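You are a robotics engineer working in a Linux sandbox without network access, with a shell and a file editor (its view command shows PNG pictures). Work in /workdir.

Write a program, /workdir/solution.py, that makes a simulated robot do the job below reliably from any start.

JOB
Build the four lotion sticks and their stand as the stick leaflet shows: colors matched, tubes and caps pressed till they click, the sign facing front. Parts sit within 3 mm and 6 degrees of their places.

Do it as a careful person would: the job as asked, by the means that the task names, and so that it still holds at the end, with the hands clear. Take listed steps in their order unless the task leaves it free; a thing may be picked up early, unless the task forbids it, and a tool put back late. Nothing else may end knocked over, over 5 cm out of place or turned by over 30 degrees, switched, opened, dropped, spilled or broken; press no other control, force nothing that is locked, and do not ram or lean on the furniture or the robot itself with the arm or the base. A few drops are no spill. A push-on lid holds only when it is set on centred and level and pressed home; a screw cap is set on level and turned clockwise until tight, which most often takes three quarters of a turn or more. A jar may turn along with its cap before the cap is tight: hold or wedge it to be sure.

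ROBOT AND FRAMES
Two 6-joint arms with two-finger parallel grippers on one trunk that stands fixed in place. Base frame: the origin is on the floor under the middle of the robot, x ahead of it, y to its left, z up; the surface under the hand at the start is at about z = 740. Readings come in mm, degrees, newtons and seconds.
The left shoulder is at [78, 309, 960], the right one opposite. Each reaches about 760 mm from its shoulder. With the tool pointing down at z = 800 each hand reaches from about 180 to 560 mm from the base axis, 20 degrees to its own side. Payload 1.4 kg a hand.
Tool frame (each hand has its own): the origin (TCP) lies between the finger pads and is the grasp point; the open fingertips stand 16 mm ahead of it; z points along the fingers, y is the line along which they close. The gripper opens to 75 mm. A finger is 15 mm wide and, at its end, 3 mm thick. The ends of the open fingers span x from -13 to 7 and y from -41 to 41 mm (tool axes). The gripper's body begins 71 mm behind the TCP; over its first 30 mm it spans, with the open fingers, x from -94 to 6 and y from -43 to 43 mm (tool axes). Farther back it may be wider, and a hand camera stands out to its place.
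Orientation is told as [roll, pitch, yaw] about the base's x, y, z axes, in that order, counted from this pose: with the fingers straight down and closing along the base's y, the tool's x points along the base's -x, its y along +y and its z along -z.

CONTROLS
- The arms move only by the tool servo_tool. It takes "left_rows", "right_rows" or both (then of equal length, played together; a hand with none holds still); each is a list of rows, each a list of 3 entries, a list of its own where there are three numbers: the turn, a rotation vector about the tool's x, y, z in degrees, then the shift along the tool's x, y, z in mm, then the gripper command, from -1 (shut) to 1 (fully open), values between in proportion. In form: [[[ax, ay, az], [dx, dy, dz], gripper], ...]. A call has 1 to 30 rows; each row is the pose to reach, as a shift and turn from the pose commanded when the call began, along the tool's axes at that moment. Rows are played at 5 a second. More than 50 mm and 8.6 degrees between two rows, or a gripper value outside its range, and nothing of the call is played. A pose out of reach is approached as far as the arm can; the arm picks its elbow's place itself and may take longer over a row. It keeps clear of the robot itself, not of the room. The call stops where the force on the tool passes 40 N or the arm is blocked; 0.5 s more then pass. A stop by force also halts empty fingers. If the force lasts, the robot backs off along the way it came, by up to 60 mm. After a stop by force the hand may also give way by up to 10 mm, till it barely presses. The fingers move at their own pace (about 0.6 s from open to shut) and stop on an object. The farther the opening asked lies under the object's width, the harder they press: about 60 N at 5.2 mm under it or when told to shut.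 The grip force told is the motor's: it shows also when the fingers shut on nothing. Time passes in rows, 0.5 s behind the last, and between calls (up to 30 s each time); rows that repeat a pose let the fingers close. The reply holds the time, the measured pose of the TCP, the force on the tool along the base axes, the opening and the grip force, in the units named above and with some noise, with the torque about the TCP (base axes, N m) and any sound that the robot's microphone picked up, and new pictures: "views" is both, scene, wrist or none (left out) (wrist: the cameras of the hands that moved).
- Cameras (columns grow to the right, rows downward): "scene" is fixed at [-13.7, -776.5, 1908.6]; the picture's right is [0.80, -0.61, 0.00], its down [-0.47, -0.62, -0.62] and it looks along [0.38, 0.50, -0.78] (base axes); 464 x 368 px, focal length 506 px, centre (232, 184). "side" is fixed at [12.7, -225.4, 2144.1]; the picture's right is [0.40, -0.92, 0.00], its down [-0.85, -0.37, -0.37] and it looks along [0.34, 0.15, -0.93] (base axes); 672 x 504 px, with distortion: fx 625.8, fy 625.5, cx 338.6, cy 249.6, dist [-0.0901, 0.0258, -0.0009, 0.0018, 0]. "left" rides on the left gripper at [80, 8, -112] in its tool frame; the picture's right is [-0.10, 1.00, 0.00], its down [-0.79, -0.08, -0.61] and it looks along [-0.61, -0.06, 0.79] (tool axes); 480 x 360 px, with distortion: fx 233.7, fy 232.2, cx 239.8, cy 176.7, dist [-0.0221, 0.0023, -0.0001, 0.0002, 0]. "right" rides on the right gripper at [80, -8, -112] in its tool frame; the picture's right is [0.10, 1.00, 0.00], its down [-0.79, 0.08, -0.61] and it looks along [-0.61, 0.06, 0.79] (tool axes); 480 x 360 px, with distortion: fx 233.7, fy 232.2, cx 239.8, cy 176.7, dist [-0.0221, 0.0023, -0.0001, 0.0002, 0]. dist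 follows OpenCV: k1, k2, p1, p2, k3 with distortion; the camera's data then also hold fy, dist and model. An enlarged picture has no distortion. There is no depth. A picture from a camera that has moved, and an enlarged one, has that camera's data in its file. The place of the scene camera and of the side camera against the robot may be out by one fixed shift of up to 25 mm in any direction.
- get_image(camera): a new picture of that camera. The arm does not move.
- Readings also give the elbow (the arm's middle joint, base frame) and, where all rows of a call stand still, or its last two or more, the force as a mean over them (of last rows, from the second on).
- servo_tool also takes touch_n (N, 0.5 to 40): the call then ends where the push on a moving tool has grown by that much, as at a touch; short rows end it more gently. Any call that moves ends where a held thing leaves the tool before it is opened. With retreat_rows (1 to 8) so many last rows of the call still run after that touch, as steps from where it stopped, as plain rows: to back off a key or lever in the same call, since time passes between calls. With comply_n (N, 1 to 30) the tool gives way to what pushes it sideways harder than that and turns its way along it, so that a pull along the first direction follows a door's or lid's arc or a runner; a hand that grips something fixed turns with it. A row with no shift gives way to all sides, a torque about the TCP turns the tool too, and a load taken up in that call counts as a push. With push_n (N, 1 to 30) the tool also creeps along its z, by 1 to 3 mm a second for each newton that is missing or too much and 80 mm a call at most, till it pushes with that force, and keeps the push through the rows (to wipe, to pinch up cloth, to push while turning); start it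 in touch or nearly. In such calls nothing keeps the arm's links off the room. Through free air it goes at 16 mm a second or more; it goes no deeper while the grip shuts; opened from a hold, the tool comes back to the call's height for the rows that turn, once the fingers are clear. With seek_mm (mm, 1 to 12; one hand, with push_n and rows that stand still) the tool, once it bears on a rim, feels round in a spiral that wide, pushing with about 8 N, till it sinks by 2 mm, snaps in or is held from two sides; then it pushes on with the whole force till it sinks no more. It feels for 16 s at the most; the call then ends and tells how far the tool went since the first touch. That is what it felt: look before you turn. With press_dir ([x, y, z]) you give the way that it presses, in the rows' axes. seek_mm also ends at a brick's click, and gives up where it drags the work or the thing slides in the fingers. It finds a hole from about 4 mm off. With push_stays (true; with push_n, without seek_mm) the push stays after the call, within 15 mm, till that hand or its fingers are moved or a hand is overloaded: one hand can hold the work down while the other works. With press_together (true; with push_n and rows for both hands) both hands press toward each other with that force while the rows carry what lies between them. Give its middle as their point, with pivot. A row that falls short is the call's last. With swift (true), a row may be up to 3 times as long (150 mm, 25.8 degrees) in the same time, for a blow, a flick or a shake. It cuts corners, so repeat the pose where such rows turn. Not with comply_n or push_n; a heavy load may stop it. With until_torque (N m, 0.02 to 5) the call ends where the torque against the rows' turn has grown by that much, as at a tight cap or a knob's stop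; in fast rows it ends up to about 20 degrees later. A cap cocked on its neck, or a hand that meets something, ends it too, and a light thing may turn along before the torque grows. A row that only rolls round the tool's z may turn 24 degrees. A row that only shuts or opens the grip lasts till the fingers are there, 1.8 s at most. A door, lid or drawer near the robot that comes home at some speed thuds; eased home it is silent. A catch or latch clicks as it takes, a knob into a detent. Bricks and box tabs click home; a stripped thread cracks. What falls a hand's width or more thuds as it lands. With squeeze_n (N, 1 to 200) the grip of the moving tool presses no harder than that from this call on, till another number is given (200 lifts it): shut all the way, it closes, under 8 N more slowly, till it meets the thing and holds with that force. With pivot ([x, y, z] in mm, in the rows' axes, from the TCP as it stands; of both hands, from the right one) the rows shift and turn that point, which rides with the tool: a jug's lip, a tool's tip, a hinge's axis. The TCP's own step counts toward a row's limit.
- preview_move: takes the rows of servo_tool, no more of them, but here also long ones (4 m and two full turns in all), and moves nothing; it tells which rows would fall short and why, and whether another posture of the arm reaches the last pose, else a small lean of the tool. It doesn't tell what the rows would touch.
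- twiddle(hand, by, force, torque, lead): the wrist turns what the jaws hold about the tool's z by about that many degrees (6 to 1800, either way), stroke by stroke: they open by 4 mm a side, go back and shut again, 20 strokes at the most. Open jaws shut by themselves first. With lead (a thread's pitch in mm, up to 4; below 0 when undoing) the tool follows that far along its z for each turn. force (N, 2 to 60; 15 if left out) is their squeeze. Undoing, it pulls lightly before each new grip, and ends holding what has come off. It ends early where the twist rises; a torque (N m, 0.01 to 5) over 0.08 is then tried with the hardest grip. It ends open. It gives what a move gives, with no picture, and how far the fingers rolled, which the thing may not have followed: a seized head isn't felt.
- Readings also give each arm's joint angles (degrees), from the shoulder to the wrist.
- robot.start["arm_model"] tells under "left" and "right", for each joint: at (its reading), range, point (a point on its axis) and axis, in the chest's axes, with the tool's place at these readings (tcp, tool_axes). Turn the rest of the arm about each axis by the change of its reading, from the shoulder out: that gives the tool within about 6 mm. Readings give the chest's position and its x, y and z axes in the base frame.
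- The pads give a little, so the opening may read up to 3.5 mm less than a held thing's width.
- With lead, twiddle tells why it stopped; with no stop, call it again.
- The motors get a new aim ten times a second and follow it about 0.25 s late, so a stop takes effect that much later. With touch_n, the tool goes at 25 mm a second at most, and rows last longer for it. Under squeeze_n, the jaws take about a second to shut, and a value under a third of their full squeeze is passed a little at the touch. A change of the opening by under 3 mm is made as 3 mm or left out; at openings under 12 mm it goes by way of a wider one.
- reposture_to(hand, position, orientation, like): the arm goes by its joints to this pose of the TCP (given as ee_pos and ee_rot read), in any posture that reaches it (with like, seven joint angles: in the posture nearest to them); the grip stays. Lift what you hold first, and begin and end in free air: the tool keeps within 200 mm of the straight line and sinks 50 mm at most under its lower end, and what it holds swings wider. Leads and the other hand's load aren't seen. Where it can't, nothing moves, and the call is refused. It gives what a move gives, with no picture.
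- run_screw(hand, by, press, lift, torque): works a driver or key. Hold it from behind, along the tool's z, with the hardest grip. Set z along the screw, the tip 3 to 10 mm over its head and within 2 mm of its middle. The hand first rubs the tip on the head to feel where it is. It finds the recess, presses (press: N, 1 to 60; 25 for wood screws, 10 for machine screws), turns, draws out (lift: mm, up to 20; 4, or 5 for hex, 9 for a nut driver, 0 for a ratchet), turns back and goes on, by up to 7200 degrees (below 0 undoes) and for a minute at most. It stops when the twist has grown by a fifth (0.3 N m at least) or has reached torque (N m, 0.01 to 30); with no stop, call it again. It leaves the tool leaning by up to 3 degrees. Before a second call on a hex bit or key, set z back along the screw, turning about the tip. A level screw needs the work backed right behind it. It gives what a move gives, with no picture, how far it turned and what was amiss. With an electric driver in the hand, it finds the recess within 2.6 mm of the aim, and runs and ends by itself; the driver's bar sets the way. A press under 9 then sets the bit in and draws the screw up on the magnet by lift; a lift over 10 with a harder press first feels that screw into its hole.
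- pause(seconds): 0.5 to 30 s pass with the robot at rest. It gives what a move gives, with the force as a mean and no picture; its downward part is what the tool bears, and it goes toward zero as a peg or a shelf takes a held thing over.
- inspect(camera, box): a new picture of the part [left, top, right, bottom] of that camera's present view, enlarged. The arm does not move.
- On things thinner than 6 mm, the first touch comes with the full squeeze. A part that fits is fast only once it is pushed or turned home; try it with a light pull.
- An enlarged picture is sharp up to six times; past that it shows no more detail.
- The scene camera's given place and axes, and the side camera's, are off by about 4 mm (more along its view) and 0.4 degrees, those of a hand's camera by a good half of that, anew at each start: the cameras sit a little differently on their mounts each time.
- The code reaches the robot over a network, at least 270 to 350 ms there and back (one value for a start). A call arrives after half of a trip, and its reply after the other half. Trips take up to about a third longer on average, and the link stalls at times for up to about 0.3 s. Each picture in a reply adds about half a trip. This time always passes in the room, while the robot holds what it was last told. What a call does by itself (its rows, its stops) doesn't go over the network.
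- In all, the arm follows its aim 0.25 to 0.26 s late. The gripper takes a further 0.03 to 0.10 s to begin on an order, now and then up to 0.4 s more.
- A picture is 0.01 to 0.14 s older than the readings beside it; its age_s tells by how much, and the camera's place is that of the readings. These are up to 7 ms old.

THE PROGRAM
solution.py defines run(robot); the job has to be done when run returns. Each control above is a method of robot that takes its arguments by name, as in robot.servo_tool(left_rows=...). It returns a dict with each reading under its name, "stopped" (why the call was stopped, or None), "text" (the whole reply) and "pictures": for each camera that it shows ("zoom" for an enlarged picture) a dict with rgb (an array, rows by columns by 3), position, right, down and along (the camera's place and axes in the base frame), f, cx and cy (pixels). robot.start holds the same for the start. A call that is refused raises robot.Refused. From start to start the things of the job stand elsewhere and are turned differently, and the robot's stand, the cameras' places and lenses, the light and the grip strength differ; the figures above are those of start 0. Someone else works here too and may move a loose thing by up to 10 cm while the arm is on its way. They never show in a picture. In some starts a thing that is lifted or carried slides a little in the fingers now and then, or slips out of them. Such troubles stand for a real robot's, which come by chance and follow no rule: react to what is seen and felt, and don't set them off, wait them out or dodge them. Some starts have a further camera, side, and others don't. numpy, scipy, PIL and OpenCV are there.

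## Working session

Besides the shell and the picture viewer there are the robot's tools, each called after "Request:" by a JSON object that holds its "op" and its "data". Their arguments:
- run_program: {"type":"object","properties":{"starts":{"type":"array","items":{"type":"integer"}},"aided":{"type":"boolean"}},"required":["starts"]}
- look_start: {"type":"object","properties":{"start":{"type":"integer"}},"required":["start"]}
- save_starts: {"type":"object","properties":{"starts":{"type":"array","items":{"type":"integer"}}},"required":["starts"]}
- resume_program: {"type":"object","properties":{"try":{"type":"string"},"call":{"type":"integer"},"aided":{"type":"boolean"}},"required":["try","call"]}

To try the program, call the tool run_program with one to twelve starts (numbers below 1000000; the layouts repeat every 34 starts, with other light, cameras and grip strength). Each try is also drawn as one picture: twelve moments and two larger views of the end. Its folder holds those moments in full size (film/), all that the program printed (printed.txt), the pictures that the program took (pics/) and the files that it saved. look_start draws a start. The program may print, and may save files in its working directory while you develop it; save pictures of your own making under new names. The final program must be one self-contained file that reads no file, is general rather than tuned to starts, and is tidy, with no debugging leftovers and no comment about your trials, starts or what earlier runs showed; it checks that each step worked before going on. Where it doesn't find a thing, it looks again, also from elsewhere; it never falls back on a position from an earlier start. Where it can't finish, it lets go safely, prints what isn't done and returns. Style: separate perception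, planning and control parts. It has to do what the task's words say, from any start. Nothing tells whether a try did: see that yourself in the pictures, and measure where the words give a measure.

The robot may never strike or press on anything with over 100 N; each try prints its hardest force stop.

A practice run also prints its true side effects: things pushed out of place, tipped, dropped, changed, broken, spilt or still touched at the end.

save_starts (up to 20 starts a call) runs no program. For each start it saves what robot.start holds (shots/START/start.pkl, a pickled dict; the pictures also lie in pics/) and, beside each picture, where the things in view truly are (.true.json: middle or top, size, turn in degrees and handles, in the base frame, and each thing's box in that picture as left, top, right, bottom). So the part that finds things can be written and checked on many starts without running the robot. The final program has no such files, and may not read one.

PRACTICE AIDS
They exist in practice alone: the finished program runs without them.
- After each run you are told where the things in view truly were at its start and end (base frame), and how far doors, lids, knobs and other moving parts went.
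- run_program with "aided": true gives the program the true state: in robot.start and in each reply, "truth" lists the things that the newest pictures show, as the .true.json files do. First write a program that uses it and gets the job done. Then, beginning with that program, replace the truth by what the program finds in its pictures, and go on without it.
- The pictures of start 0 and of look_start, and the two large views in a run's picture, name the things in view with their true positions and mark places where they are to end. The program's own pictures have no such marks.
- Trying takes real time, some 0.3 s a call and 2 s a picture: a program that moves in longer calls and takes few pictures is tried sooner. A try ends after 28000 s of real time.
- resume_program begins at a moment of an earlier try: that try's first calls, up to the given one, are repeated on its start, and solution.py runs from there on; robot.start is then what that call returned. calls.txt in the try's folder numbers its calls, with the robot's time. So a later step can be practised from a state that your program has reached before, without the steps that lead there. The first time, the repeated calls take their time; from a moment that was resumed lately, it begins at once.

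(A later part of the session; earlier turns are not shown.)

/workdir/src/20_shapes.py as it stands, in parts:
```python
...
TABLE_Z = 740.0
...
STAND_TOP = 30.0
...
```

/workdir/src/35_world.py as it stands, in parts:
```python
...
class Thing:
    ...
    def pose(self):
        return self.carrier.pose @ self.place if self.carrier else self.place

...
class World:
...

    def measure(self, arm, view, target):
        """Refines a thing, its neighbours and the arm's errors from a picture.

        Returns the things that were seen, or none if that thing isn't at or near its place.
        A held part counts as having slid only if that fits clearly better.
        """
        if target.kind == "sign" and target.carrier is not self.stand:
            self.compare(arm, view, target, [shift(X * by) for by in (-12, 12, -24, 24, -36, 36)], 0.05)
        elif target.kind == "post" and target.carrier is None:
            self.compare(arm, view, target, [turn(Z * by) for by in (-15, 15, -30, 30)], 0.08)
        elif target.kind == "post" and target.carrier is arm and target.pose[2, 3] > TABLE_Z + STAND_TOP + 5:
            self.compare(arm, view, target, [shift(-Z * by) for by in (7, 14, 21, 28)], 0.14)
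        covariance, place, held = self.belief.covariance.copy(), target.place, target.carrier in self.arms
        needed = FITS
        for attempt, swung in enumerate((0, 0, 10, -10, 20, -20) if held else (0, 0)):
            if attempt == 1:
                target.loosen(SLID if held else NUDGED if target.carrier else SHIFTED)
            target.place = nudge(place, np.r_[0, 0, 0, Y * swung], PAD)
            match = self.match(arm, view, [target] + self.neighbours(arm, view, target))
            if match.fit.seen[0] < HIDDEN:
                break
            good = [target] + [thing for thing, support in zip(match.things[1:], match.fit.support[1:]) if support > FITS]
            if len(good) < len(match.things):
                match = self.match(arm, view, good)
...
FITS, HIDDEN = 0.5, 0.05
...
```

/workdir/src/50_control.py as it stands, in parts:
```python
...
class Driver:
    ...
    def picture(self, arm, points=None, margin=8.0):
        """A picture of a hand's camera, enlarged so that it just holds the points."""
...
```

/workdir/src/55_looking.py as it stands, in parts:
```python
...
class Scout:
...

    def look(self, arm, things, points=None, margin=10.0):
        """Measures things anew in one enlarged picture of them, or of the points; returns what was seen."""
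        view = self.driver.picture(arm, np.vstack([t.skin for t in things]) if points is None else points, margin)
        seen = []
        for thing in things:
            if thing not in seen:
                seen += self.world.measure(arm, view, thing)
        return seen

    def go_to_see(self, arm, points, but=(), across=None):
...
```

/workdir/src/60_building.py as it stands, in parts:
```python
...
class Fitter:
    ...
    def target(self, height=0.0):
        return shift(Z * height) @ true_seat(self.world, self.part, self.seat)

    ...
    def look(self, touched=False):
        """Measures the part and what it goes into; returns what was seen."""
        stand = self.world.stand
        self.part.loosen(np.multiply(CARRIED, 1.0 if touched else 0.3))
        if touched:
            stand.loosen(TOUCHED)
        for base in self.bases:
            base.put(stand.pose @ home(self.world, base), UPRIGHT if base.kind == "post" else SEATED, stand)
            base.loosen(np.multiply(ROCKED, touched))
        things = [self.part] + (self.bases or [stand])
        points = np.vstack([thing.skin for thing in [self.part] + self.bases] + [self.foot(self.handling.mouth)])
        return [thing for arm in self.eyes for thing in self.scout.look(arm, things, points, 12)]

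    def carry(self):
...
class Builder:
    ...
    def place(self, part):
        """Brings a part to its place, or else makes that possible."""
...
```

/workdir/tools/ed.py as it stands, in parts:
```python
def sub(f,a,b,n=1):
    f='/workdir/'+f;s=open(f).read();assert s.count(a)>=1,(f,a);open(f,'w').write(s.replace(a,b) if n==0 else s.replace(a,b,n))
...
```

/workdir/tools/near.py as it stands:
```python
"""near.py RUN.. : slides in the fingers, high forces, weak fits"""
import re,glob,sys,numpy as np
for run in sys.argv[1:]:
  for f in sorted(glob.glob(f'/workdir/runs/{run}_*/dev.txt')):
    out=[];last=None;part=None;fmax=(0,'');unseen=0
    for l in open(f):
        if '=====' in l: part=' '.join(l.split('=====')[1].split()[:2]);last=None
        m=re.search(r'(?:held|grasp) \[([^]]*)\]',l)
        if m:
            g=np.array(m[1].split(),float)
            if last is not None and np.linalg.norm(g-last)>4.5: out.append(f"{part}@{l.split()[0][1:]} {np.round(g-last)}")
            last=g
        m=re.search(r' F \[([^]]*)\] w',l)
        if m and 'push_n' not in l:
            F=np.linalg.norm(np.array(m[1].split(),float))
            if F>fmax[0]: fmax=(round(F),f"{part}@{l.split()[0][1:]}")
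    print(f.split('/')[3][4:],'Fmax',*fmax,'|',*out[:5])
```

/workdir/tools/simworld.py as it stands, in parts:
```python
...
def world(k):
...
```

```bash
cd /workdir && python3 - <<'E'
import sys;sys.path.insert(0,'tools')
from ed import *
sub('src/35_world.py','''    def measure(self, arm, view, target):
        """Refines a thing, its neighbours and the arm's errors from a picture.

        Returns the things that were seen, or none if that thing isn't at or near its place.
        A held part counts as having slid only if that fits clearly better.
        """
''','''    def measure(self, arm, view, target, sure=False):
        """Refines a thing, its neighbours and the arm's errors from a picture.

        Returns the things that were seen, or none if that thing isn't at or near its place.
        A held part counts as having slid only if that fits clearly better. The hand that holds a post
        sees it nearly end-on, so it leaves swings to the other camera, and slides too if that one is `sure`.
        """
        end_on = target.kind == "post" and target.carrier is arm
''')
sub('src/35_world.py','''        elif target.kind == "post" and target.carrier is arm and target.pose[2, 3] > TABLE_Z + STAND_TOP + 5:
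''','''        elif end_on and not sure and target.pose[2, 3] > TABLE_Z + STAND_TOP + 5:
''')
sub('src/35_world.py','''        needed = FITS
        for attempt, swung in enumerate((0, 0, 10, -10, 20, -20) if held else (0, 0)):
''','''        needed, attempts = FITS, 1 if end_on and sure else 6 if held and not end_on else 2
        for attempt, swung in enumerate((0, 0, 10, -10, 20, -20)[:attempts]):
''')
sub('src/55_looking.py','''    def look(self, arm, things, points=None, margin=10.0):
''','''    def look(self, arm, things, points=None, margin=10.0, sure=()):
''')
sub('src/55_looking.py','''                seen += self.world.measure(arm, view, thing)
        return seen
''','''                seen += self.world.measure(arm, view, thing, thing in sure)
        return seen
''')
sub('src/60_building.py','''        return [thing for arm in self.eyes for thing in self.scout.look(arm, things, points, 12)]
''','''        seen = []
        for arm in self.eyes:
            seen += self.scout.look(arm, things, points, 12, sure=seen)
        return seen
''')
E
KEEP=False tools/job.sh; cat src/10_geometry.py src/15_kinematics.py src/32_search.py; sed -n 200,270p src/20_shapes.py
```

```text
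import copy
import functools
import itertools
from collections import namedtuple

import cv2
import numpy as np
from scipy.linalg import block_diag
from scipy.sparse import coo_matrix
from scipy.sparse.csgraph import dijkstra
from scipy.spatial import ConvexHull, cKDTree
from scipy.spatial.distance import cdist
from scipy.spatial.transform import Rotation

# ======================================================================================
# Geometry: poses are 4 x 4 matrices, lengths are in mm, angles in degrees
# ======================================================================================

X, Y, Z = np.eye(3)


def shift(*offset):
    pose = np.eye(4)
    pose[:3, 3] = offset[0] if len(offset) == 1 else offset
    return pose


def turn(vector):
    """The rotation by a rotation vector."""
    pose = np.eye(4)
    pose[:3, :3] = cv2.Rodrigues(np.radians(np.asarray(vector, float)))[0]
    return pose


def turn_of(pose):
    skew = np.array([pose[2, 1] - pose[1, 2], pose[0, 2] - pose[2, 0], pose[1, 0] - pose[0, 1]])
    angle = np.arctan2(length(skew), np.trace(pose[:3, :3]) - 1)
    if angle > 3:
        return Rotation.from_matrix(pose[:3, :3]).as_rotvec(degrees=True)
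    return skew * np.degrees(angle) / (length(skew) + 1e-15)


def inverse(pose):
    result = np.eye(4)
    result[:3, :3] = pose[:3, :3].T
    result[:3, 3] = -pose[:3, :3].T @ pose[:3, 3]
    return result


def apply(pose, points):
    return np.asarray(points, float) @ pose[:3, :3].T + pose[:3, 3]


def nudge(pose, step, pivot=None):
    """The pose shifted by step[:3] and turned by step[3:] about its origin (outer axes)."""
    pivot = pose[:3, 3] if pivot is None else pivot
    return shift(pivot + step[:3]) @ turn(step[3:]) @ shift(-pivot) @ pose


def difference(goal, pose):
    """The step that nudges pose to goal."""
    return np.r_[goal[:3, 3] - pose[:3, 3], turn_of(goal @ inverse(pose))]


def cross(a, b):
    return a[..., [1, 2, 0]] * b[..., [2, 0, 1]] - a[..., [2, 0, 1]] * b[..., [1, 2, 0]]


def lever(offset):
    """How a body's step (shift, turn) shows at a point `offset` away from the centre of the turn."""
    slopes = np.eye(6)
    slopes[:3, 3:] = np.radians(cross(np.eye(3), offset)).T
    return slopes


def unit(vectors):
    return vectors / (np.linalg.norm(vectors, axis=-1, keepdims=True) + 1e-12)


def length(vector):
    return float(np.linalg.norm(vector))


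def wrap(angle):
    return (angle + 180.0) % 360.0 - 180.0


def bearing(vector):
    return float(np.degrees(np.arctan2(vector[1], vector[0])))


def lean(pose):
    """The angle between a pose's z axis and the vertical."""
    return float(np.degrees(np.arccos(np.clip(pose[2, 2], -1, 1))))


def standing(x, y, z, yaw=0.0):
    return shift(x, y, z) @ turn(Z * yaw)


def yaw_of(pose):
    return bearing(pose[:3, 0])


# ======================================================================================
# Kinematics
# ======================================================================================

DOWN = np.diag([-1.0, 1.0, -1.0, 1.0])
JOINTS = [0, 1, 3, 4, 5, 6]
WRIST = np.array([0.0, 0.0, -166.0])
CAMERA = np.array([80.0, 0.0, -112.0])
# The robot doesn't let a hand's camera get both behind this x and below this z: its base is there.
BASE_CORNER = np.array([193.0, 864.0])


def tool_pose(position, heading, tilt=0.0, roll=0.0):
    """Fingers down, then tilted forward towards the heading, then rolled about themselves."""
    return shift(position) @ turn(Z * heading) @ turn(-Y * tilt) @ turn(Z * roll) @ DOWN


class Chain:
    """The joints of one arm."""

    def __init__(self, model, chest):
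        self.rest = np.array(model["at"], float)[JOINTS]
        self.limits = np.array(model["range"], float)[JOINTS]
        self.points = apply(chest, np.array(model["point"], float)[JOINTS])
        self.axes = unit(np.array(model["axis"], float)[JOINTS] @ chest[:3, :3].T)
        tool = shift(model["tcp"])
        tool[:3, :3] = Rotation.from_matrix(np.array(model["tool_axes"]).T).as_matrix()
        self.tool = chest @ tool
        self.foot = self.points[0]

    def forward(self, angles):
        """The tool's pose, and the axis and a point of each joint."""
        pose, axes, points = np.eye(4), np.zeros((6, 3)), np.zeros((6, 3))
        for k, (axis, point) in enumerate(zip(self.axes, self.points)):
            axes[k], points[k] = pose[:3, :3] @ axis, pose[:3, :3] @ point + pose[:3, 3]
            joint = turn(axis * (angles[k] - self.rest[k]))
            joint[:3, 3] = point - joint[:3, :3] @ point
            pose = pose @ joint
        return pose @ self.tool, axes, points

    def jacobian(self, angles, at):
        """How a point that rides with the tool shifts and turns for a degree of each joint."""
        _, axes, points = self.forward(angles)
        return np.vstack([np.radians(cross(axes, at - points)).T, axes.T])

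    def refine(self, goal, angles, offsets=0.0):
        """The readings near `angles` that reach a pose when the joints are off by `offsets`, or None."""
        angles, scale = np.array(angles, float), np.array([1, 1, 1, 3, 3, 3])
        for _ in range(18):
            pose, axes, points = self.forward(angles + offsets)
            error = difference(goal, pose) * scale
            if length(error) < 0.02:
                return angles
            slopes = np.vstack([np.radians(cross(axes, pose[:3, 3] - points)).T, 3 * axes.T])
            step = np.linalg.solve(slopes.T @ slopes + 0.01 * np.eye(6), slopes.T @ error)
            angles = np.clip(angles + step * min(1, 35 / abs(step).max()), *self.limits.T)
        return None

    def solve(self, goal, offsets=0.0):
        """The readings that reach a pose, or None."""
        angles = np.array([self.axes[0, 2] * bearing(apply(goal, WRIST) - self.foot), 30, 85, 50, 90, 0])
        pose, axes, _ = self.forward(angles)
        rest = inverse(pose) @ goal
        roll = bearing((rest[0, 0] + rest[1, 1], rest[1, 0] - rest[0, 1]))
        angles[5] = np.clip(roll * axes[5] @ pose[:3, 2], *self.limits[5])
        return self.refine(goal, angles, offsets)

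    def bones(self, angles):
        """Points along the middle of the links: those up to the elbow, the forearm, and the hand with its camera."""
        tool, _, points = self.forward(angles)
        knots = [points[0] - 100 * Z, *points, *apply(tool, [(-45, 0, -80), CAMERA])]
        bones = np.linspace(knots[:-1], knots[1:], 10, axis=1)
        return [part.reshape(-1, 3) for part in np.split(bones, [3, 5])]

    def slack(self, angles):
        """How far the joints are from their ends, the elbow from being stretched, and the camera from the base."""
        return min((angles - self.limits[:, 0]).min(), (self.limits[:, 1] - angles).min(), (angles[2] - 18) / 2,
                   (apply(self.forward(angles)[0], CAMERA)[::2] - BASE_CORNER).max())


def edge_map(view, inner, outer, direction, slack):
    """Where an edge from one material to another, in one of 16 directions, lies within `slack` pixels."""
    key = (inner, outer, direction, slack)
    if key not in view.maps:
        if "slopes" not in view.maps:
            scale = 4 * (view.rgb.mean(2, keepdims=True) + 30)
            across, down = (cv2.Sobel(view.rgb, -1, *order) / scale for order in ((1, 0), (0, 1)))
            view.maps["slopes"] = [(a * b).sum(2) for a, b in ((across, across), (across, down), (down, down))]
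        xx, xy, yy = view.maps["slopes"]
        c, s = np.float32([np.cos(direction * np.pi / 8), np.sin(direction * np.pi / 8)])
        squared = np.maximum(0, c * c * xx + 2 * c * s * xy + s * s * yy - 4 * (s * s * xx - 2 * c * s * xy + c * c * yy))
        edges = squared / (squared + 0.08 ** 2)
        for material, by in ((inner, 2.5), (outer, -2.5)):
            if material < HOLE:
                edges *= np.minimum(1, 2 * np.roll(view.map(material), (round(by * s), round(by * c)), (0, 1)))
        view.maps[key] = cv2.blur(cv2.dilate(edges, np.ones((slack + 1,) * 2, np.uint8)), (slack + 1,) * 2)
    return view.maps[key]


def slide(view, shape, pose, up, hidden_by, span):
    """The shift in the picture, up to `span` pixels, that best lays a shape on edges, and its score."""
    contour, seen = visible_contour(view, shape, pose, up, hidden_by)
    if len(contour.points) < 12:
        return np.zeros(2), 0.0
    contour = pick(contour, slice(None, None, 1 + len(contour.points) // 150))
    pixels, normals, share = trace(view, contour, pose)
    slack = int(np.clip(2 * round(np.ptp(pixels, axis=0).max() / 80), 2, 8))
    count = int(np.clip(span / slack, 1, 12))
    shifts = np.array(list(itertools.product(np.linspace(-span, span, 2 * count + 1), repeat=2)))
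    places = np.clip(np.round(pixels[:, None] + shifts), 0, view.size - 1).astype(int)
    directions = np.round(np.arctan2(normals[:, 1], normals[:, 0]) * 8 / np.pi).astype(int) % 16
    scores = sum(weight * edge_map(view, *kind, slack)[place[:, 1], place[:, 0]]
                 for weight, place, *kind in zip(share, places, contour.inner, contour.outer, directions))
    return shifts[scores.argmax()], scores.max() / (share.sum() + 3) * min(1.0, 0.3 + seen)


def slot_shade(view, pose):
    """How bright a post's top is, against beside it, where a pose in the camera's axes has the slot."""
    spots = apply(pose, [[(x, y + side, POST_HEIGHT) for x in (3, 4.5, 6) for y in (-0.8, 0, 0.8)]
                         for side in (0, -5.3, 5.3)])
    if unit(-spots[0, 0]) @ pose[:3, 2] < 0.2 or not view.shows(view.pixels(spots)).all():
        return 1.0
    slot, *beside = view.sample(view.pixels(spots)).mean(1) + 1
    if likeness(tone(beside), MATERIAL["wood"]).max() < 0.1:
        return 1.0
    return slot.sum() / np.sum(beside, axis=1).min()


def search(view, camera, shape, material, rests, allowed, hidden_by, taken):
    """Guesses (score, pose), best first, for a shape that rests in one of the poses `rests`.

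    Each patch of its main material is tried with each way of resting; `allowed` tells which places
    count, and `taken` lists the points of other things of that material.
    """
    back, eye, up = inverse(camera), camera[:3, 3], camera[2, :3]

    def placed(rest, pixel):
        middle, ray = apply(rest, shape.middle), camera[:3, :3] @ view.rays(pixel)[0]
        return shift(eye + ray * (middle[2] - eye[2]) / min(ray[2], -0.05) - middle) @ rest

    ground = [1.2 * view.map(MATERIAL[name]) for name in ("tray", "mat") if MATERIAL[name] != material]
    mask = np.uint8(view.map(material) > np.maximum(0.25, np.max(ground, axis=0)))
    for points in (apply(back, points) for points in taken):
        if points[:, 2].min() > 20:
            outline = cv2.convexHull(np.int32(np.round(view.pixels(points))))
            cv2.polylines(cv2.fillConvexPoly(mask, outline, 0), [outline], True, 0, 5)
    mask = cv2.morphologyEx(mask, cv2.MORPH_OPEN, np.ones((2, 2), np.uint8))
    _, _, stats, centres = cv2.connectedComponentsWithStats(mask)
    patches = []
    for (_, _, width, height, area), centre in zip(stats[1:], centres[1:]):
        middle = apply(placed(rests[0], centre), shape.middle)
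        size = shape.radius * view.focal[0] / max(apply(back, middle)[2], 30)
        if area > max(8, 0.008 * size ** 2) and allowed(middle, shape.radius):
            patches.append((area, centre, size, max(width, height)))
    guesses = []
    for _, centre, size, extent in sorted(patches, key=lambda patch: -patch[0])[:8]:
        for rest in rests:
            offset, score = slide(view, shape, back @ placed(rest, centre), up, hidden_by, max(0.6 * size, 0.4 * extent))
            guesses.append((score, rest, centre + offset, size))
    results = []
    for _, rest, pixel, size in sorted(guesses, key=lambda guess: -guess[0])[:12]:
        offset, score = slide(view, shape, back @ placed(rest, pixel), up, hidden_by, max(3, 0.12 * size))
        pose = placed(rest, pixel + offset)
        if allowed(apply(pose, shape.middle), 0):
            results.append((score, pose))
    return sorted(results, key=lambda result: -result[0])
    for x, y in SOCKETS:
        shape.patch((x, y, top), X * socket, Y * socket, (HOLE, "wood"))
    return shape


def tray_shape(a=145.0, b=137.0, h=9.0):
    shape = Shape().block((-a, -b, 0), (a, b, TRAY_Z - TABLE_Z))
    for out, side in ((X * a, Y * b), (-X * a, Y * b), (Y * b, X * a), (-Y * b, X * a)):
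        shape.line(out - side + Z * h, out + side + Z * h, (Z, Z), ("tray", "mat"), unit(out), 15)
        shape.block(out - side, out + side - 7 * unit(out) + Z * h)
    return shape


def dial_shape(c, r=15.0, h=16.0, rb=11.5, hb=23.0, ch=0.9, rs=2.7, hs=51.0, top=55.0):
    return Shape().lathe([(0, 0, c), (r, 0, c), (r, h, c), (rb, h, c), (rb, hb - ch, c), (rb - ch, hb, c),
                          (rs, hb, c), (rs, hs, c), (1.0, top, c), (0, top, c)], [top])


def tube_shape(c, r=15.2, z1=9.5, z2=31.5, hn=42.0, rn=13.5, ri=12.55, h=52.0):
    return Shape().lathe([(0, 0, HOLE), (ri, 0, c), (r, 0, c), (r, z1, "paper"), (r, z2, c), (r, hn, c),
                          (rn, hn, c), (rn, h, c), (ri, h, HOLE), (0, h, HOLE)], [hn, h])


def refill_shape(c, r=11.45, z1=10.9, h=58.0):
    c = "pale " + c
    return Shape().lathe([(0, 0, "grey"), (r, 0, "grey"), (r, z1, c), (r, h - 2, c), (r - 0.8, h, c), (0, h, c)], [h - 2])


def cap_shape(c, r=16.0, ch=1.4, ri=14.0, h=30.0):
    return Shape().lathe([(0, 0, HOLE), (ri, 0, c), (r, 0, c), (r, h - ch, c), (r - ch, h, c), (0, h, c)])


def post_shape(a=8.0, h=POST_HEIGHT, slot=2.5, floor=SLOT_FLOOR, back=0.0):
    """The slot opens towards +x."""
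    shape = Shape().box((-a, -a, 0), (a, a, h), "wood")
    shape.patch((a, 0, (h + floor) / 2), Y * slot, Z * (h - floor) / 2, (HOLE, "wood"))
    shape.patch(((a + back) / 2, 0, h), X * (a - back) / 2, Y * slot, (HOLE, "wood"))
    return shape


def sign_shape(a=99.0, t=2.0, h=60.0, strip=11.8):
    """The text faces -y."""
    shape = Shape().block((-a, -t, 0), (a, t, h))
    shape.line((-a, -t, strip), (a, -t, strip), (-Y, -Y), ("ochre", "paper"), Z)
    shape.line((-a, -t, h), (a, -t, h), (-Y, Z), ("paper", ANYTHING))
    shape.line((-a, t, h), (a, t, h), (Y, Z), ("wood", "wood"))
    for side, band in ((-1, "ochre"), (1, "wood")):
        shape.line((-a, side * t, 0), (a, side * t, 0), (side * Y, -Z), (band, "wood"))
        shape.line((side * a, t, 0), (side * a, t, h), (Y, side * X), ("wood", "wood"))
        for low, high, face in ((0, strip, "ochre"), (strip, h, "paper")):
            shape.line((side * a, -t, low), (side * a, -t, high), (-Y, side * X), (face, "wood"))
    return shape


# The middle of the pads in the tool's axes.
PAD = np.array([-2.0, 0.0, 6.0])
# Sections of a finger: place along the tool's z, extent along x, thickness.
FINGER = ((16, -6, 5, 3), (0, -14, 6, 5), (-15, -28, 6, 8.5), (-30, -48, 6, 14), (-48, -88, 6, 22), (-66, -88, 6, 26))


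@functools.lru_cache(None)
def hand_shape(opening):
    shape = Shape().block((-90, -48, -100), (-4, 48, -58)).block((-80, -35, -230), (-10, 35, -100))
    for side in (-1, 1):
        for sections in zip(FINGER, FINGER[1:]):
            shape.solid([(x, side * (opening / 2 + y), z) for z, back, front, thick in sections
                         for x in (back, front) for y in (0, thick)])
    return shape


CAMERA_ARM = Shape().block((-15, -20, -135), (97, 20, -98))
```

```bash
cd /workdir && cat src/40_planning.py
```

```text
# ======================================================================================
# Planning 1: ways through free air
# ======================================================================================


class Failed(Exception):
    """A step didn't work."""


class NoWay(Failed):
    """A hand can't get to a pose."""


def gap_between(first, second):
    """About the distance between two bodies, each a (shape, pose)."""
    relative = inverse(first[1]) @ second[1]
    apart = length(apply(relative, second[0].middle) - first[0].middle) - first[0].radius - second[0].radius
    if apart > 30:
        return apart
    gaps = [30.0]
    for shape, points in ((first[0], apply(relative, second[0].skin)),
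                          (second[0], apply(inverse(relative), first[0].skin))):
        near = points[np.linalg.norm(points - shape.middle, axis=1) < shape.radius + 30]
        gaps += [shape.gap(near).min()] if len(near) else []
    return min(gaps)


TABLE = Shape().block((-200, -900, 0), (900, 900, TABLE_Z))
BASE = Shape().block((-200, -460, 700), (160, 460, 830))
LEAFLETS = Shape().solid([(x, y, z) for x, z in ((700, TABLE_Z), (790, 1100), (900, TABLE_Z)) for y in (-900, 900)])
MAST = np.array([-60.0, 0.0])


def clearance(world, arm, tool, opening, ignore=(), loaded=False):
    """The least gap that a hand, if `loaded` with what it holds, would leave to anything."""
    own = [(hand_shape(round(opening)), tool), (CAMERA_ARM, tool)]
    points = apply(tool, np.vstack([shape.skin for shape, _ in own]))
    own += [(arm.held.shape, tool @ arm.held.place)] if loaded and arm.held else []
    others = [(thing.shape, thing.pose) for thing in world.known() if thing not in ignore and thing is not arm.held]
    if world.other(arm) not in ignore:
        others += [world.other(arm).hand, (CAMERA_ARM, world.other(arm).pose)]
    return min([gap_between(a, b) for a in own for b in others] + [world.wall - points[:, 1].max()]
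               + [shape.gap(points).min() for shape in (TABLE, BASE, LEAFLETS)])


def elbow_room(world, arm, angles):
    """About the gap that an arm would leave to the other arm, its own shoulder, the wall and the mast."""
    other, links = world.other(arm), arm.chain.bones(angles)
    bones = np.vstack(links)
    return min(cdist(bones, np.vstack(other.chain.bones(other.angles))).min() - 120,
               cdist(links[0], links[2]).min() - 72,
               world.wall - bones[:, 1].max() - 35,
               cdist(bones[:, :2], [MAST]).min() - 130)


def straight(arm, goal, angles):
    """Joint angles along a straight line of the tool, or None where it leaves the arm's reach."""
    start = arm.pose_at(angles)
    step = difference(goal, start)
    count = int(max(length(step[:3]) / 20, length(step[3:]) / 6)) + 1
    path = []
    for k in range(1, count + 1):
        angles = arm.angles_for(nudge(start, step * k / count), angles)
        if angles is None:
            return None
        path.append(angles)
    return path


def swing(start, end):
    return list(np.linspace(start, end, int(abs(end - start).max() / 4) + 2)[1:])


def raised(arm, angles, height):
    """Joint angles that lift the tool to a height, drawing it in where the arm can't reach otherwise."""
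    tool = arm.pose_at(angles)
    if tool[2, 3] >= height:
        return []
    inward = unit((arm.chain.foot - tool[:3, 3]) * (1, 1, 0))
    for back in (0, 20, 40, 70, 110):
        path = straight(arm, shift(Z * (height - tool[2, 3]) + back * inward) @ tool, angles)
        if path and arm.chain.slack(path[-1]) > 1:
            return path
    return None


def routes(world, arm, goal, opening):
    """Paths of joint angles that take the hand to a pose through free air: up, across as low as may be, and down."""
    end = arm.angles_for(goal)
    if end is None:
        return
    ends = [(tool[:3, 3], clearance(world, arm, tool, opening, loaded=True)) for tool in (arm.pose, goal)]
    room = min([20] + [elbow_room(world, arm, angles) - 2 for angles in (arm.angles, end)])

    def free(angles):
        tool = arm.pose_at(angles)
        wanted = min([18] + [gap - 2 + 0.15 * length((tool[:3, 3] - place)[:2]) for place, gap in ends])
        return (lean(tool) > 80 and elbow_room(world, arm, angles) > room
                and clearance(world, arm, tool, opening, loaded=True) > wanted)

    ramps = []
    for height in (0, 850, 880, 920, 960, 1000, 1040, 1080):
        up, down = raised(arm, arm.angles, height), raised(arm, end, height)
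        if up is not None and down is not None and (up or down or not height) and all(map(free, up + down)):
            ramps.append(([arm.angles] + up, down[::-1] + [end]))
    detours = np.random.default_rng(0).normal(size=(100, 6)) * np.linspace(0, 1, 100)[:, None] * (20, 30, 35, 25, 15, 15)
    for detour, (up, down) in itertools.product(detours, ramps):
        middle = np.clip((up[-1] + down[0]) / 2 + detour, *(arm.chain.limits + (1, -1)).T)
        across = swing(up[-1], middle) + swing(middle, down[0])
        if all(map(free, across[2::4] + across)):
            yield up[1:] + across + down[1:]


def parking_pose(arm):
    return tool_pose((290, 350 * arm.side, 1000), 0, 5)


def is_parked(arm):
    return length(difference(parking_pose(arm), arm.pose)) < 40


def reaches(arm, *poses, slack=4.0):
    angles = None
    for pose in poses:
        angles = arm.angles_for(pose, angles)
        if angles is None or arm.chain.slack(angles) < slack:
            return False
    return True


def awkwardness(arm, tools):
    """How far tool poses are from the one that presses best: tilted 15 degrees away from the arm's foot."""
    outward = unit((tools[..., :3, 3] - arm.chain.foot) * (1, 1, 0))
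    easy = outward * np.sin(np.radians(15)) - Z * np.cos(np.radians(15))
    tilt = np.arccos(np.clip((tools[..., :3, 2] * easy).sum(-1), -1, 1))
    roll = np.arccos(np.clip((tools[..., :3, 1] * cross(Z, outward)).sum(-1), -1, 1))
    return np.degrees(tilt + 0.15 * roll) + 0.05 * np.linalg.norm(tools[..., :3, 3] - arm.chain.foot, axis=-1)


def vantages(world, arm, points, but=(), across=None):
    """Poses, best first, from which a hand's camera sees points past its own fingers.

    The things `but` may hide the points; a line of sight at right angles to `across` is preferred.
    """
    middle, sight = points.mean(0), unit(np.array([-0.27, 0.0, 1.0]))
    heading = bearing(middle - arm.chain.foot)
    tools = np.array([tool_pose(middle, heading + by, tilt) @ shift(-sight * distance - arm.mount[:3, 3])
                      for by in range(-75, 76, 15) for tilt in (10, 25, 38, 50) for distance in (250, 300, 350)])
    eyes = (tools @ arm.mount)[:, :3, 3]
    costs = 0.3 * awkwardness(arm, tools) + 0.15 * np.linalg.norm(eyes - middle, axis=1)
    if across is not None:
        costs += 40 * (unit((middle - eyes)[:, :2]) @ unit(across[:2])) ** 2
    bodies = [(thing.shape, thing.pose) for thing in world.known() if thing not in but and thing.kind != "tray"]
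    bodies += [world.other(arm).hand, (CAMERA_ARM, world.other(arm).pose), (BASE, np.eye(4))]
    points, backs = points[::1 + len(points) // 40], [(shape, inverse(pose)) for shape, pose in bodies]
    for k, eye in enumerate(eyes):
        hidden = [shape.hides(apply(back, points), apply(back, eye), 1.0)
                  for shape, back in backs + [(hand_shape(round(WIDEST)), inverse(tools[k]))]]
        hidden += [~arm.lens.shows(arm.lens.pixels(apply(inverse(tools[k] @ arm.mount), points)), 20)]
        costs[k] += 100 * np.any(hidden, axis=0).mean()
    return (tool for tool in tools[np.argsort(costs)]
            if reaches(arm, tool) and elbow_room(world, arm, arm.angles_for(tool)) > 40
            and clearance(world, arm, tool, WIDEST) > 22)
```

Request:
{"op": "run_program", "data": {"starts": [114,115,116,117,118,119]}}

```text
start 114: the program ran to its end; ended at 1311 s after 872 calls; force stops 0; side effects: none; picture: runs/057_start114/film.png
truly, at the start (base frame, mm): counter stand middle [489.0, -90.0, 755.0], turned -86.0 degrees; purple twist dial middle [487.0, 204.0, 772.0], turned -86.0 degrees; purple balm refill middle [515.0, -533.0, 774.0], turned -82.0 degrees; green twist dial middle [477.0, 336.0, 772.0], turned -86.0 degrees; green balm refill middle [497.0, -402.0, 774.0], turned -82.0 degrees; orange twist dial middle [491.0, 138.0, 772.0], turned -86.0 degrees; orange balm refill middle [506.0, -467.0, 774.0], turned -82.0 degrees; blue twist dial middle [482.0, 270.0, 772.0], turned -86.0 degrees; blue balm refill middle [488.0, -337.0, 774.0], turned -82.0 degrees; slotted post middle [650.0, 299.0, 820.0], turned -86.0 degrees; slotted post middle [657.0, 199.0, 820.0], turned -86.0 degrees; wooden sign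 middle [595.0, -422.0, 775.0], turned -82.0 degrees; purple tube middle [557.0, 275.0, 771.0], turned -86.0 degrees; purple cap middle [414.0, -347.0, 760.0], turned -82.0 degrees; green tube middle [566.0, 143.0, 771.0], turned -86.0 degrees; green cap middle [431.0, -478.0, 760.0], turned -82.0 degrees
truly, at the end (base frame, mm): counter stand middle [300.0, -16.0, 755.0], turned -90.0 degrees; purple twist dial middle [289.0, 71.0, 790.0], turned -116.0 degrees; purple balm refill middle [288.0, 71.0, 817.0], turned 6.0 degrees; green twist dial middle [289.0, 14.0, 790.0], turned -126.0 degrees; green balm refill middle [289.0, 13.0, 817.0], turned -2.0 degrees; orange twist dial middle [289.0, -45.0, 790.0], turned -131.0 degrees; orange balm refill middle [290.0, -45.0, 817.0], turned -21.0 degrees; blue twist dial middle [289.0, -103.0, 790.0], turned -146.0 degrees; blue balm refill middle [290.0, -103.0, 817.0], turned -36.0 degrees; slotted post middle [336.0, -116.0, 826.0], turned 92.0 degrees; slotted post middle [335.0, 84.0, 826.0], turned -90.0 degrees; wooden sign middle [335.0, -17.0, 881.0], turned -90.0 degrees; purple tube middle [289.0, 71.0, 807.0], turned -91.0 degrees; purple cap middle [289.0, 71.0, 838.0], turned -7.0 degrees; green tube middle [289.0, 14.0, 807.0], turned -87.0 degrees; green cap middle [289.0, 14.0, 838.0], turned 7.0 degrees
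the stand isn't where it was
All parts are in place.
872 calls 1311s cpu 211

start 115: the program ran to its end; ended at 1346 s after 858 calls; force stops 0; side effects: none; picture: runs/057_start115/film.png
truly, at the start (base frame, mm): counter stand middle [586.0, 1.0, 755.0], turned -115.0 degrees; purple twist dial middle [503.0, 287.0, 772.0], turned -83.0 degrees; purple balm refill middle [540.0, -433.0, 774.0], turned -100.0 degrees; green twist dial middle [486.0, 418.0, 772.0], turned -83.0 degrees; green balm refill middle [563.0, -303.0, 774.0], turned -100.0 degrees; orange twist dial middle [512.0, 222.0, 772.0], turned -83.0 degrees; orange balm refill middle [552.0, -368.0, 774.0], turned -100.0 degrees; blue twist dial middle [495.0, 353.0, 772.0], turned -83.0 degrees; blue balm refill middle [574.0, -238.0, 774.0], turned -100.0 degrees; slotted post middle [661.0, 391.0, 820.0], turned -83.0 degrees; slotted post middle [674.0, 292.0, 820.0], turned -83.0 degrees; wooden sign middle [651.0, -352.0, 775.0], turned -100.0 degrees; purple tube middle [569.0, 362.0, 771.0], turned -83.0 degrees; purple cap middle [500.0, -225.0, 760.0], turned -100.0 degrees; green tube middle [586.0, 232.0, 771.0], turned -83.0 degrees; green cap middle [478.0, -355.0, 760.0], turned -100.0 degrees
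truly, at the end (base frame, mm): counter stand middle [304.0, -14.0, 755.0], turned -91.0 degrees; purple twist dial middle [295.0, 74.0, 790.0], turned -128.0 degrees; purple balm refill middle [294.0, 74.0, 817.0], turned -23.0 degrees; green twist dial middle [294.0, 16.0, 790.0], turned -144.0 degrees; green balm refill middle [294.0, 16.0, 817.0], turned -48.0 degrees; orange twist dial middle [292.0, -43.0, 790.0], turned -128.0 degrees; orange balm refill middle [292.0, -42.0, 817.0], turned -44.0 degrees; blue twist dial middle [291.0, -101.0, 790.0], turned -143.0 degrees; blue balm refill middle [291.0, -101.0, 817.0], turned -57.0 degrees; slotted post middle [337.0, -115.0, 826.0], turned 90.0 degrees; slotted post middle [341.0, 85.0, 826.0], turned -91.0 degrees; wooden sign middle [339.0, -15.0, 881.0], turned -91.0 degrees; purple tube middle [295.0, 74.0, 807.0], turned -91.0 degrees; purple cap middle [295.0, 74.0, 838.0], turned -57.0 degrees; green tube middle [294.0, 16.0, 807.0], turned -91.0 degrees; green cap middle [294.0, 16.0, 838.0], turned -27.0 degrees
All parts are in place.
858 calls 1346s cpu 179

start 116: the program ran to its end; ended at 1253 s after 853 calls; force stops 0; side effects: none; picture: runs/057_start116/film.png
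truly, at the start (base frame, mm): counter stand middle [541.0, -142.0, 755.0], turned -78.0 degrees; purple twist dial middle [483.0, 157.0, 772.0], turned -96.0 degrees; purple balm refill middle [523.0, -557.0, 774.0], turned -88.0 degrees; green twist dial middle [496.0, 288.0, 772.0], turned -96.0 degrees; green balm refill middle [519.0, -425.0, 774.0], turned -88.0 degrees; orange twist dial middle [476.0, 91.0, 772.0], turned -96.0 degrees; orange balm refill middle [521.0, -491.0, 774.0], turned -88.0 degrees; blue twist dial middle [490.0, 222.0, 772.0], turned -96.0 degrees; blue balm refill middle [518.0, -359.0, 774.0], turned -88.0 degrees; slotted post middle [660.0, 222.0, 820.0], turned -96.0 degrees; slotted post middle [650.0, 123.0, 820.0], turned -96.0 degrees; wooden sign middle [615.0, -456.0, 775.0], turned -88.0 degrees; purple tube middle [564.0, 215.0, 771.0], turned -96.0 degrees; purple cap middle [443.0, -361.0, 760.0], turned -88.0 degrees; green tube middle [551.0, 83.0, 771.0], turned -96.0 degrees; green cap middle [446.0, -493.0, 760.0], turned -88.0 degrees
truly, at the end (base frame, mm): counter stand middle [287.0, -14.0, 755.0], turned -90.0 degrees; purple twist dial middle [276.0, 73.0, 790.0], turned -125.0 degrees; purple balm refill middle [276.0, 74.0, 817.0], turned -4.0 degrees; green twist dial middle [276.0, 16.0, 790.0], turned -140.0 degrees; green balm refill middle [276.0, 15.0, 817.0], turned -17.0 degrees; orange twist dial middle [276.0, -42.0, 790.0], turned -125.0 degrees; orange balm refill middle [276.0, -43.0, 817.0], turned -30.0 degrees; blue twist dial middle [276.0, -101.0, 790.0], turned -141.0 degrees; blue balm refill middle [277.0, -101.0, 817.0], turned -36.0 degrees; slotted post middle [322.0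, 87.0, 826.0], turned -90.0 degrees; slotted post middle [323.0, -114.0, 826.0], turned 90.0 degrees; wooden sign middle [322.0, -14.0, 881.0], turned -90.0 degrees; purple tube middle [276.0, 73.0, 807.0], turned -90.0 degrees; purple cap middle [276.0, 73.0, 838.0], turned -13.0 degrees; green tube middle [276.0, 16.0, 807.0], turned -85.0 degrees; green cap middle [276.0, 16.0, 838.0], turned 2.0 degrees
the stand isn't where it was
All parts are in place.
853 calls 1253s cpu 191

start 117: the program ran to its end; ended at 1301 s after 890 calls; force stops 0; side effects: none; picture: runs/057_start117/film.png
truly, at the start (base frame, mm): counter stand middle [476.0, -33.0, 755.0], turned -163.0 degrees; purple twist dial middle [425.0, 206.0, 772.0], turned -92.0 degrees; purple balm refill middle [512.0, -532.0, 774.0], turned -84.0 degrees; green twist dial middle [429.0, 337.0, 772.0], turned -92.0 degrees; green balm refill middle [497.0, -401.0, 774.0], turned -84.0 degrees; orange twist dial middle [423.0, 140.0, 772.0], turned -92.0 degrees; orange balm refill middle [505.0, -467.0, 774.0], turned -84.0 degrees; blue twist dial middle [427.0, 271.0, 772.0], turned -92.0 degrees; blue balm refill middle [490.0, -335.0, 774.0], turned -84.0 degrees; slotted post middle [598.0, 284.0, 820.0], turned -92.0 degrees; slotted post middle [595.0, 184.0, 820.0], turned -92.0 degrees; wooden sign middle [595.0, -423.0, 775.0], turned -84.0 degrees; purple tube middle [502.0, 269.0, 771.0], turned -92.0 degrees; purple cap middle [415.0, -344.0, 760.0], turned -84.0 degrees; green tube middle [498.0, 137.0, 771.0], turned -92.0 degrees; green cap middle [430.0, -475.0, 760.0], turned -84.0 degrees
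truly, at the end (base frame, mm): counter stand middle [298.0, -13.0, 755.0], turned -89.0 degrees; purple twist dial middle [286.0, 75.0, 790.0], turned -122.0 degrees; purple balm refill middle [286.0, 75.0, 817.0], turned -7.0 degrees; green twist dial middle [286.0, 16.0, 790.0], turned -137.0 degrees; green balm refill middle [286.0, 16.0, 817.0], turned -17.0 degrees; orange twist dial middle [287.0, -41.0, 790.0], turned -123.0 degrees; orange balm refill middle [287.0, -42.0, 817.0], turned -23.0 degrees; blue twist dial middle [288.0, -100.0, 790.0], turned -151.0 degrees; blue balm refill middle [288.0, -99.0, 817.0], turned -36.0 degrees; slotted post middle [334.0, -113.0, 826.0], turned 91.0 degrees; slotted post middle [332.0, 87.0, 826.0], turned -89.0 degrees; wooden sign middle [333.0, -13.0, 881.0], turned -90.0 degrees; purple tube middle [286.0, 75.0, 807.0], turned -91.0 degrees; purple cap middle [286.0, 75.0, 838.0], turned -23.0 degrees; green tube middle [286.0, 16.0, 807.0], turned -86.0 degrees; green cap middle [286.0, 16.0, 838.0], turned 7.0 degrees
All parts are in place.
890 calls 1301s cpu 198

start 118: the program ran to its end; ended at 1342 s after 921 calls; force stops 0; side effects: none; picture: runs/057_start118/film.png
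truly, at the start (base frame, mm): counter stand middle [504.0, -47.0, 755.0], turned -112.0 degrees; purple twist dial middle [459.0, 260.0, 772.0], turned -92.0 degrees; purple balm refill middle [568.0, -490.0, 774.0], turned -80.0 degrees; green twist dial middle [465.0, 392.0, 772.0], turned -92.0 degrees; green balm refill middle [546.0, -360.0, 774.0], turned -80.0 degrees; orange twist dial middle [457.0, 194.0, 772.0], turned -92.0 degrees; orange balm refill middle [557.0, -425.0, 774.0], turned -80.0 degrees; blue twist dial middle [462.0, 326.0, 772.0], turned -92.0 degrees; blue balm refill middle [535.0, -295.0, 774.0], turned -80.0 degrees; slotted post middle [633.0, 336.0, 820.0], turned -92.0 degrees; slotted post middle [629.0, 236.0, 820.0], turned -92.0 degrees; wooden sign middle [645.0, -377.0, 775.0], turned -80.0 degrees; purple tube middle [537.0, 323.0, 771.0], turned -92.0 degrees; purple cap middle [461.0, -307.0, 760.0], turned -80.0 degrees; green tube middle [532.0, 191.0, 771.0], turned -92.0 degrees; green cap middle [483.0, -437.0, 760.0], turned -80.0 degrees
truly, at the end (base frame, mm): counter stand middle [297.0, -11.0, 755.0], turned -90.0 degrees; purple twist dial middle [285.0, 77.0, 790.0], turned -139.0 degrees; purple balm refill middle [285.0, 77.0, 817.0], turned -7.0 degrees; green twist dial middle [285.0, 19.0, 790.0], turned -152.0 degrees; green balm refill middle [284.0, 18.0, 817.0], turned -8.0 degrees; orange twist dial middle [285.0, -40.0, 790.0], turned -136.0 degrees; orange balm refill middle [285.0, -41.0, 817.0], turned -23.0 degrees; blue twist dial middle [286.0, -98.0, 790.0], turned -153.0 degrees; blue balm refill middle [285.0, -98.0, 817.0], turned -37.0 degrees; slotted post middle [332.0,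 89.0, 826.0], turned -89.0 degrees; slotted post middle [332.0, -111.0, 826.0], turned 91.0 degrees; wooden sign middle [332.0, -11.0, 881.0], turned -90.0 degrees; purple tube middle [285.0, 77.0, 807.0], turned -76.0 degrees; purple cap middle [285.0, 77.0, 838.0], turned -18.0 degrees; green tube middle [285.0, 19.0, 807.0], turned -97.0 degrees; green cap middle [285.0, 19.0, 838.0], turned -5.0 degrees
the green tube isn't where it was
All parts are in place.
921 calls 1342s cpu 186

start 119: the program ran to its end; ended at 1260 s after 830 calls; force stops 1, the hardest at 52 N; side effects: none; picture: runs/057_start119/film.png
truly, at the start (base frame, mm): counter stand middle [521.0, -159.0, 755.0], turned -134.0 degrees; purple twist dial middle [437.0, 134.0, 772.0], turned -98.0 degrees; purple balm refill middle [521.0, -553.0, 774.0], turned -89.0 degrees; green twist dial middle [456.0, 264.0, 772.0], turned -98.0 degrees; green balm refill middle [519.0, -421.0, 774.0], turned -89.0 degrees; orange twist dial middle [428.0, 68.0, 772.0], turned -98.0 degrees; orange balm refill middle [520.0, -487.0, 774.0], turned -89.0 degrees; blue twist dial middle [447.0, 199.0, 772.0], turned -98.0 degrees; blue balm refill middle [517.0, -355.0, 774.0], turned -89.0 degrees; slotted post middle [617.0, 192.0, 820.0], turned -98.0 degrees; slotted post middle [603.0, 93.0, 820.0], turned -98.0 degrees; wooden sign middle [614.0, -452.0, 775.0], turned -89.0 degrees; purple tube middle [521.0, 188.0, 771.0], turned -98.0 degrees; purple cap middle [442.0, -356.0, 760.0], turned -89.0 degrees; green tube middle [502.0, 58.0, 771.0], turned -98.0 degrees; green cap middle [445.0, -488.0, 760.0], turned -89.0 degrees
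truly, at the end (base frame, mm): counter stand middle [288.0, -21.0, 755.0], turned -92.0 degrees; purple twist dial middle [279.0, 67.0, 790.0], turned -113.0 degrees; purple balm refill middle [279.0, 67.0, 817.0], turned -1.0 degrees; green twist dial middle [278.0, 9.0, 790.0], turned -149.0 degrees; green balm refill middle [278.0, 8.0, 817.0], turned -18.0 degrees; orange twist dial middle [275.0, -49.0, 790.0], turned -131.0 degrees; orange balm refill middle [275.0, -49.0, 817.0], turned -32.0 degrees; blue twist dial middle [273.0, -107.0, 790.0], turned -144.0 degrees; blue balm refill middle [273.0, -107.0, 817.0], turned -49.0 degrees; slotted post middle [326.0, 78.0, 826.0], turned -92.0 degrees; slotted post middle [319.0, -122.0, 826.0], turned 89.0 degrees; wooden sign middle [322.0, -22.0, 881.0], turned -92.0 degrees; purple tube middle [279.0, 67.0, 807.0], turned -93.0 degrees; purple cap middle [279.0, 67.0, 838.0], turned -16.0 degrees; green tube middle [278.0, 9.0, 807.0], turned -95.0 degrees; green cap middle [278.0, 9.0, 838.0], turned -1.0 degrees
All parts are in place.
830 calls 1260s cpu 200
```

```bash
cd /workdir; python3 tools/near.py 057 | cut -c1-200; n=$(grep -n -i -E 'force on|passe|stopp|blocked' runs/057_start119/dev.txt | head -1 | cut -d: -f1); echo line $n; grep -v ' fit' runs/057_start119/dev.txt | grep -n -i -E -B14 -A12 'force on|passe|stopp|blocked' | cut -c1-260 | head -60
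```

```text
start114 Fmax 11 None@66 | first post@671 [ 6.  0. -4.]
start115 Fmax 10 None@63 |
start116 Fmax 18 blue cap@641 | first post@683 [ 4.  0. -4.]
start117 Fmax 27 second post@747 | sign right@851 [ 7.  0. -4.]
start118 Fmax 11 None@65 |
start119 Fmax 9 second post@685 |
line 157
55-[52 59s]     second post [608.   91.8 744.9] yaw -102.8 lean 0.1
56-[52 59s]     sign [ 618.5 -455.7  745. ] yaw -89.0 lean 0.3
57-[52 59s]     left [-0.3  0.8 -0.1  0.1 -0.4  0.2 -0.7 -1.7  0.6 -0.1 -0.1  0.5 -0.2 -0.   0.  -1.1  0.2  0.3  0.  -0.  -0. ]
58-[52 59s]     right [-0.5  0.5 -0.3 -0.1 -0.5  0.1 -1.2 -0.7  2.9  0.   0.   0.7  0.1 -0.2 -0.   0.2  0.1 -0.1  0.  -0.1 -0. ]
59-[52 59s] SAVED survey after call 52
60-[54 63s]   R n=9 [ 177.4  187.8 -174.5] err [ 0.  -4.1 -1.4] at [ 466.6 -166.1  823.1] F [-3.8 -0.2  0.2] w 52.1 0.2 
61-[56 66s]   R n=3 [  1.3   9.5 -19.5] err [ 1.6 -0.1  1.1] at [ 471.5 -158.6  803.6] F [-1.   0.   1.8] w 52.1 0.1 
62-[58 68s]   R n=2 [ -0.4   4.2 -16.2] err [-0.4  0.4 -1.4] at [ 471.8 -155.7  785.5] F [-3.6 -2.4  1. ] w 52.1 0.1 
63-[59 69s]   R n=1 [ 1.3  0.4 -4.5] err [0.4 0.2 1. ] at [ 473.5 -155.1  782.1] F [0.3 0.  1.8] w 52.1 0.0 
64-[60 71s]   R n=9 [0. 0. 0.] push_n=5 err [-0.3  0.4 -3.8] at [ 473.2 -154.7  778.2] F [-0.4  0.6  7.5] w 52.1 0.0 
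65-[61 73s]   R n=2 [0. 0. 0.] squeeze_n=200 err [-0.1 -1.   0.3] at [ 473.  -155.7  778.6] F [-3.6 -2.2  7.3] w 27.7 54.7 
66-[62 75s]   R n=6 [-47.1   9.3   5.1] err [18.2  3.7 -2.9] at [ 444.1 -141.6  781.2] F [6.6 2.3 0.4] w 27.7 54.7 
67-[63 77s]   R n=8 [-77.9  -5.2   2.3] err [-18.4  -1.    2.9] at [ 347.6 -146.   787.1] F [ 4.4  2.2 -3.2] w 28.1 0.6 
68-[64 79s]   R n=6 [-43.9  -9.2  -3.4] err [14.2  6.3  3. ] at [ 317.7 -148.1  787.1] F [ 4.8  1.4 -3.3] w 27.0 54.8 
69:[65 81s]   R n=8 [-68.7   1.9  -3.4] err [47.9 -1.8  5.5] at [ 296.9 -147.5  789.4] F [-1.8 -1.1  3.4] w 0.0 39.0 stopped in row 6 (right hand): the force on the tool passed its limit at 52 N (the reading stops so far: 1, the hardest at 52 N stopped in row 
70-[66 83s]   R n=5 [0. 0. 0.] push_n=1 comply_n=1 err [ 0.  -0.2  0. ] at [ 296.9 -147.7  789.4] F [0.6 2.9 3.2] w 0.0 39.1  stops so far: 1, the hardest at 52 N
71-[67 85s]   R n=2 [0. 0. 0.] err [1.5 0.4 0.5] at [ 298.4 -147.4  789.9] F [-1.  -1.   0.1] w 44.1 0.0  stops so far: 1, the hardest at 52 N
72-[68 87s]   R n=5 [-0.2 -0.1 59.7] err [-2.6 -2.3 -2.4] at [ 295.7 -149.5  847.5] F [ 0.9  0.  -0.8] w 44.1 0.0  stops so far: 1, the hardest at 52 N
73-[69 87s] DRAGGED [ 356.5 -161.5  740. ] -137
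74-[69 87s] SAVED stand after call 69
75-[71 91s]   R n=3 [ 43.9  31.5 -19.6] err [0.3 0.8 1.1] at [ 340.3 -118.8  826.6] F [-3.  -0.9  0.1] w 52.1 0.0  stops so far: 1, the hardest at 52 N
76-[73 93s]   R n=3 [  3.3   1.2 -23.9] err [-0.1 -1.   1.2] at [ 343.4 -117.8  803.8] F [0.  0.1 1.3] w 52.1 0.0  stops so far: 1, the hardest at 52 N
77-[75 96s]   R n=2 [  2.6   3.3 -17. ] err [-0.6 -0.5 -0.3] at [ 345.3 -115.1  786.7] F [ 0.  -0.4  1. ] w 52.1 0.1  stops so far: 1, the hardest at 52 N
78-[76 96s]   R n=1 [ 1.5  1.3 -5.7] err [ 0.9 -0.3  0.2] at [ 347.7 -114.1  781.2] F [0.3 0.4 1.3] w 52.1 0.1  stops so far: 1, the hardest at 52 N
79-[77 98s]   R n=1 [-0.9  0.3 -0.2] err [0.3 0.6 0.1] at [ 347.1 -113.2  781.1] F [0.  0.1 1.5] w 52.1 0.0  stops so far: 1, the hardest at 52 N
80-[78 100s]   R n=9 [0. 0. 0.] push_n=5 err [-0.3 -0.1 -1.9] at [ 346.8 -113.3  779.2] F [-1.3 -0.4  6.7] w 52.1 0.1  stops so far: 1, the hardest at 52 N
81-[79 102s]   R n=2 [0. 0. 0.] squeeze_n=200 err [0.  0.3 0.2] at [ 346.8 -113.   779.4] F [1.1 1.3 7.4] w 27.7 54.4  stops so far: 1, the hardest at 52 N
```

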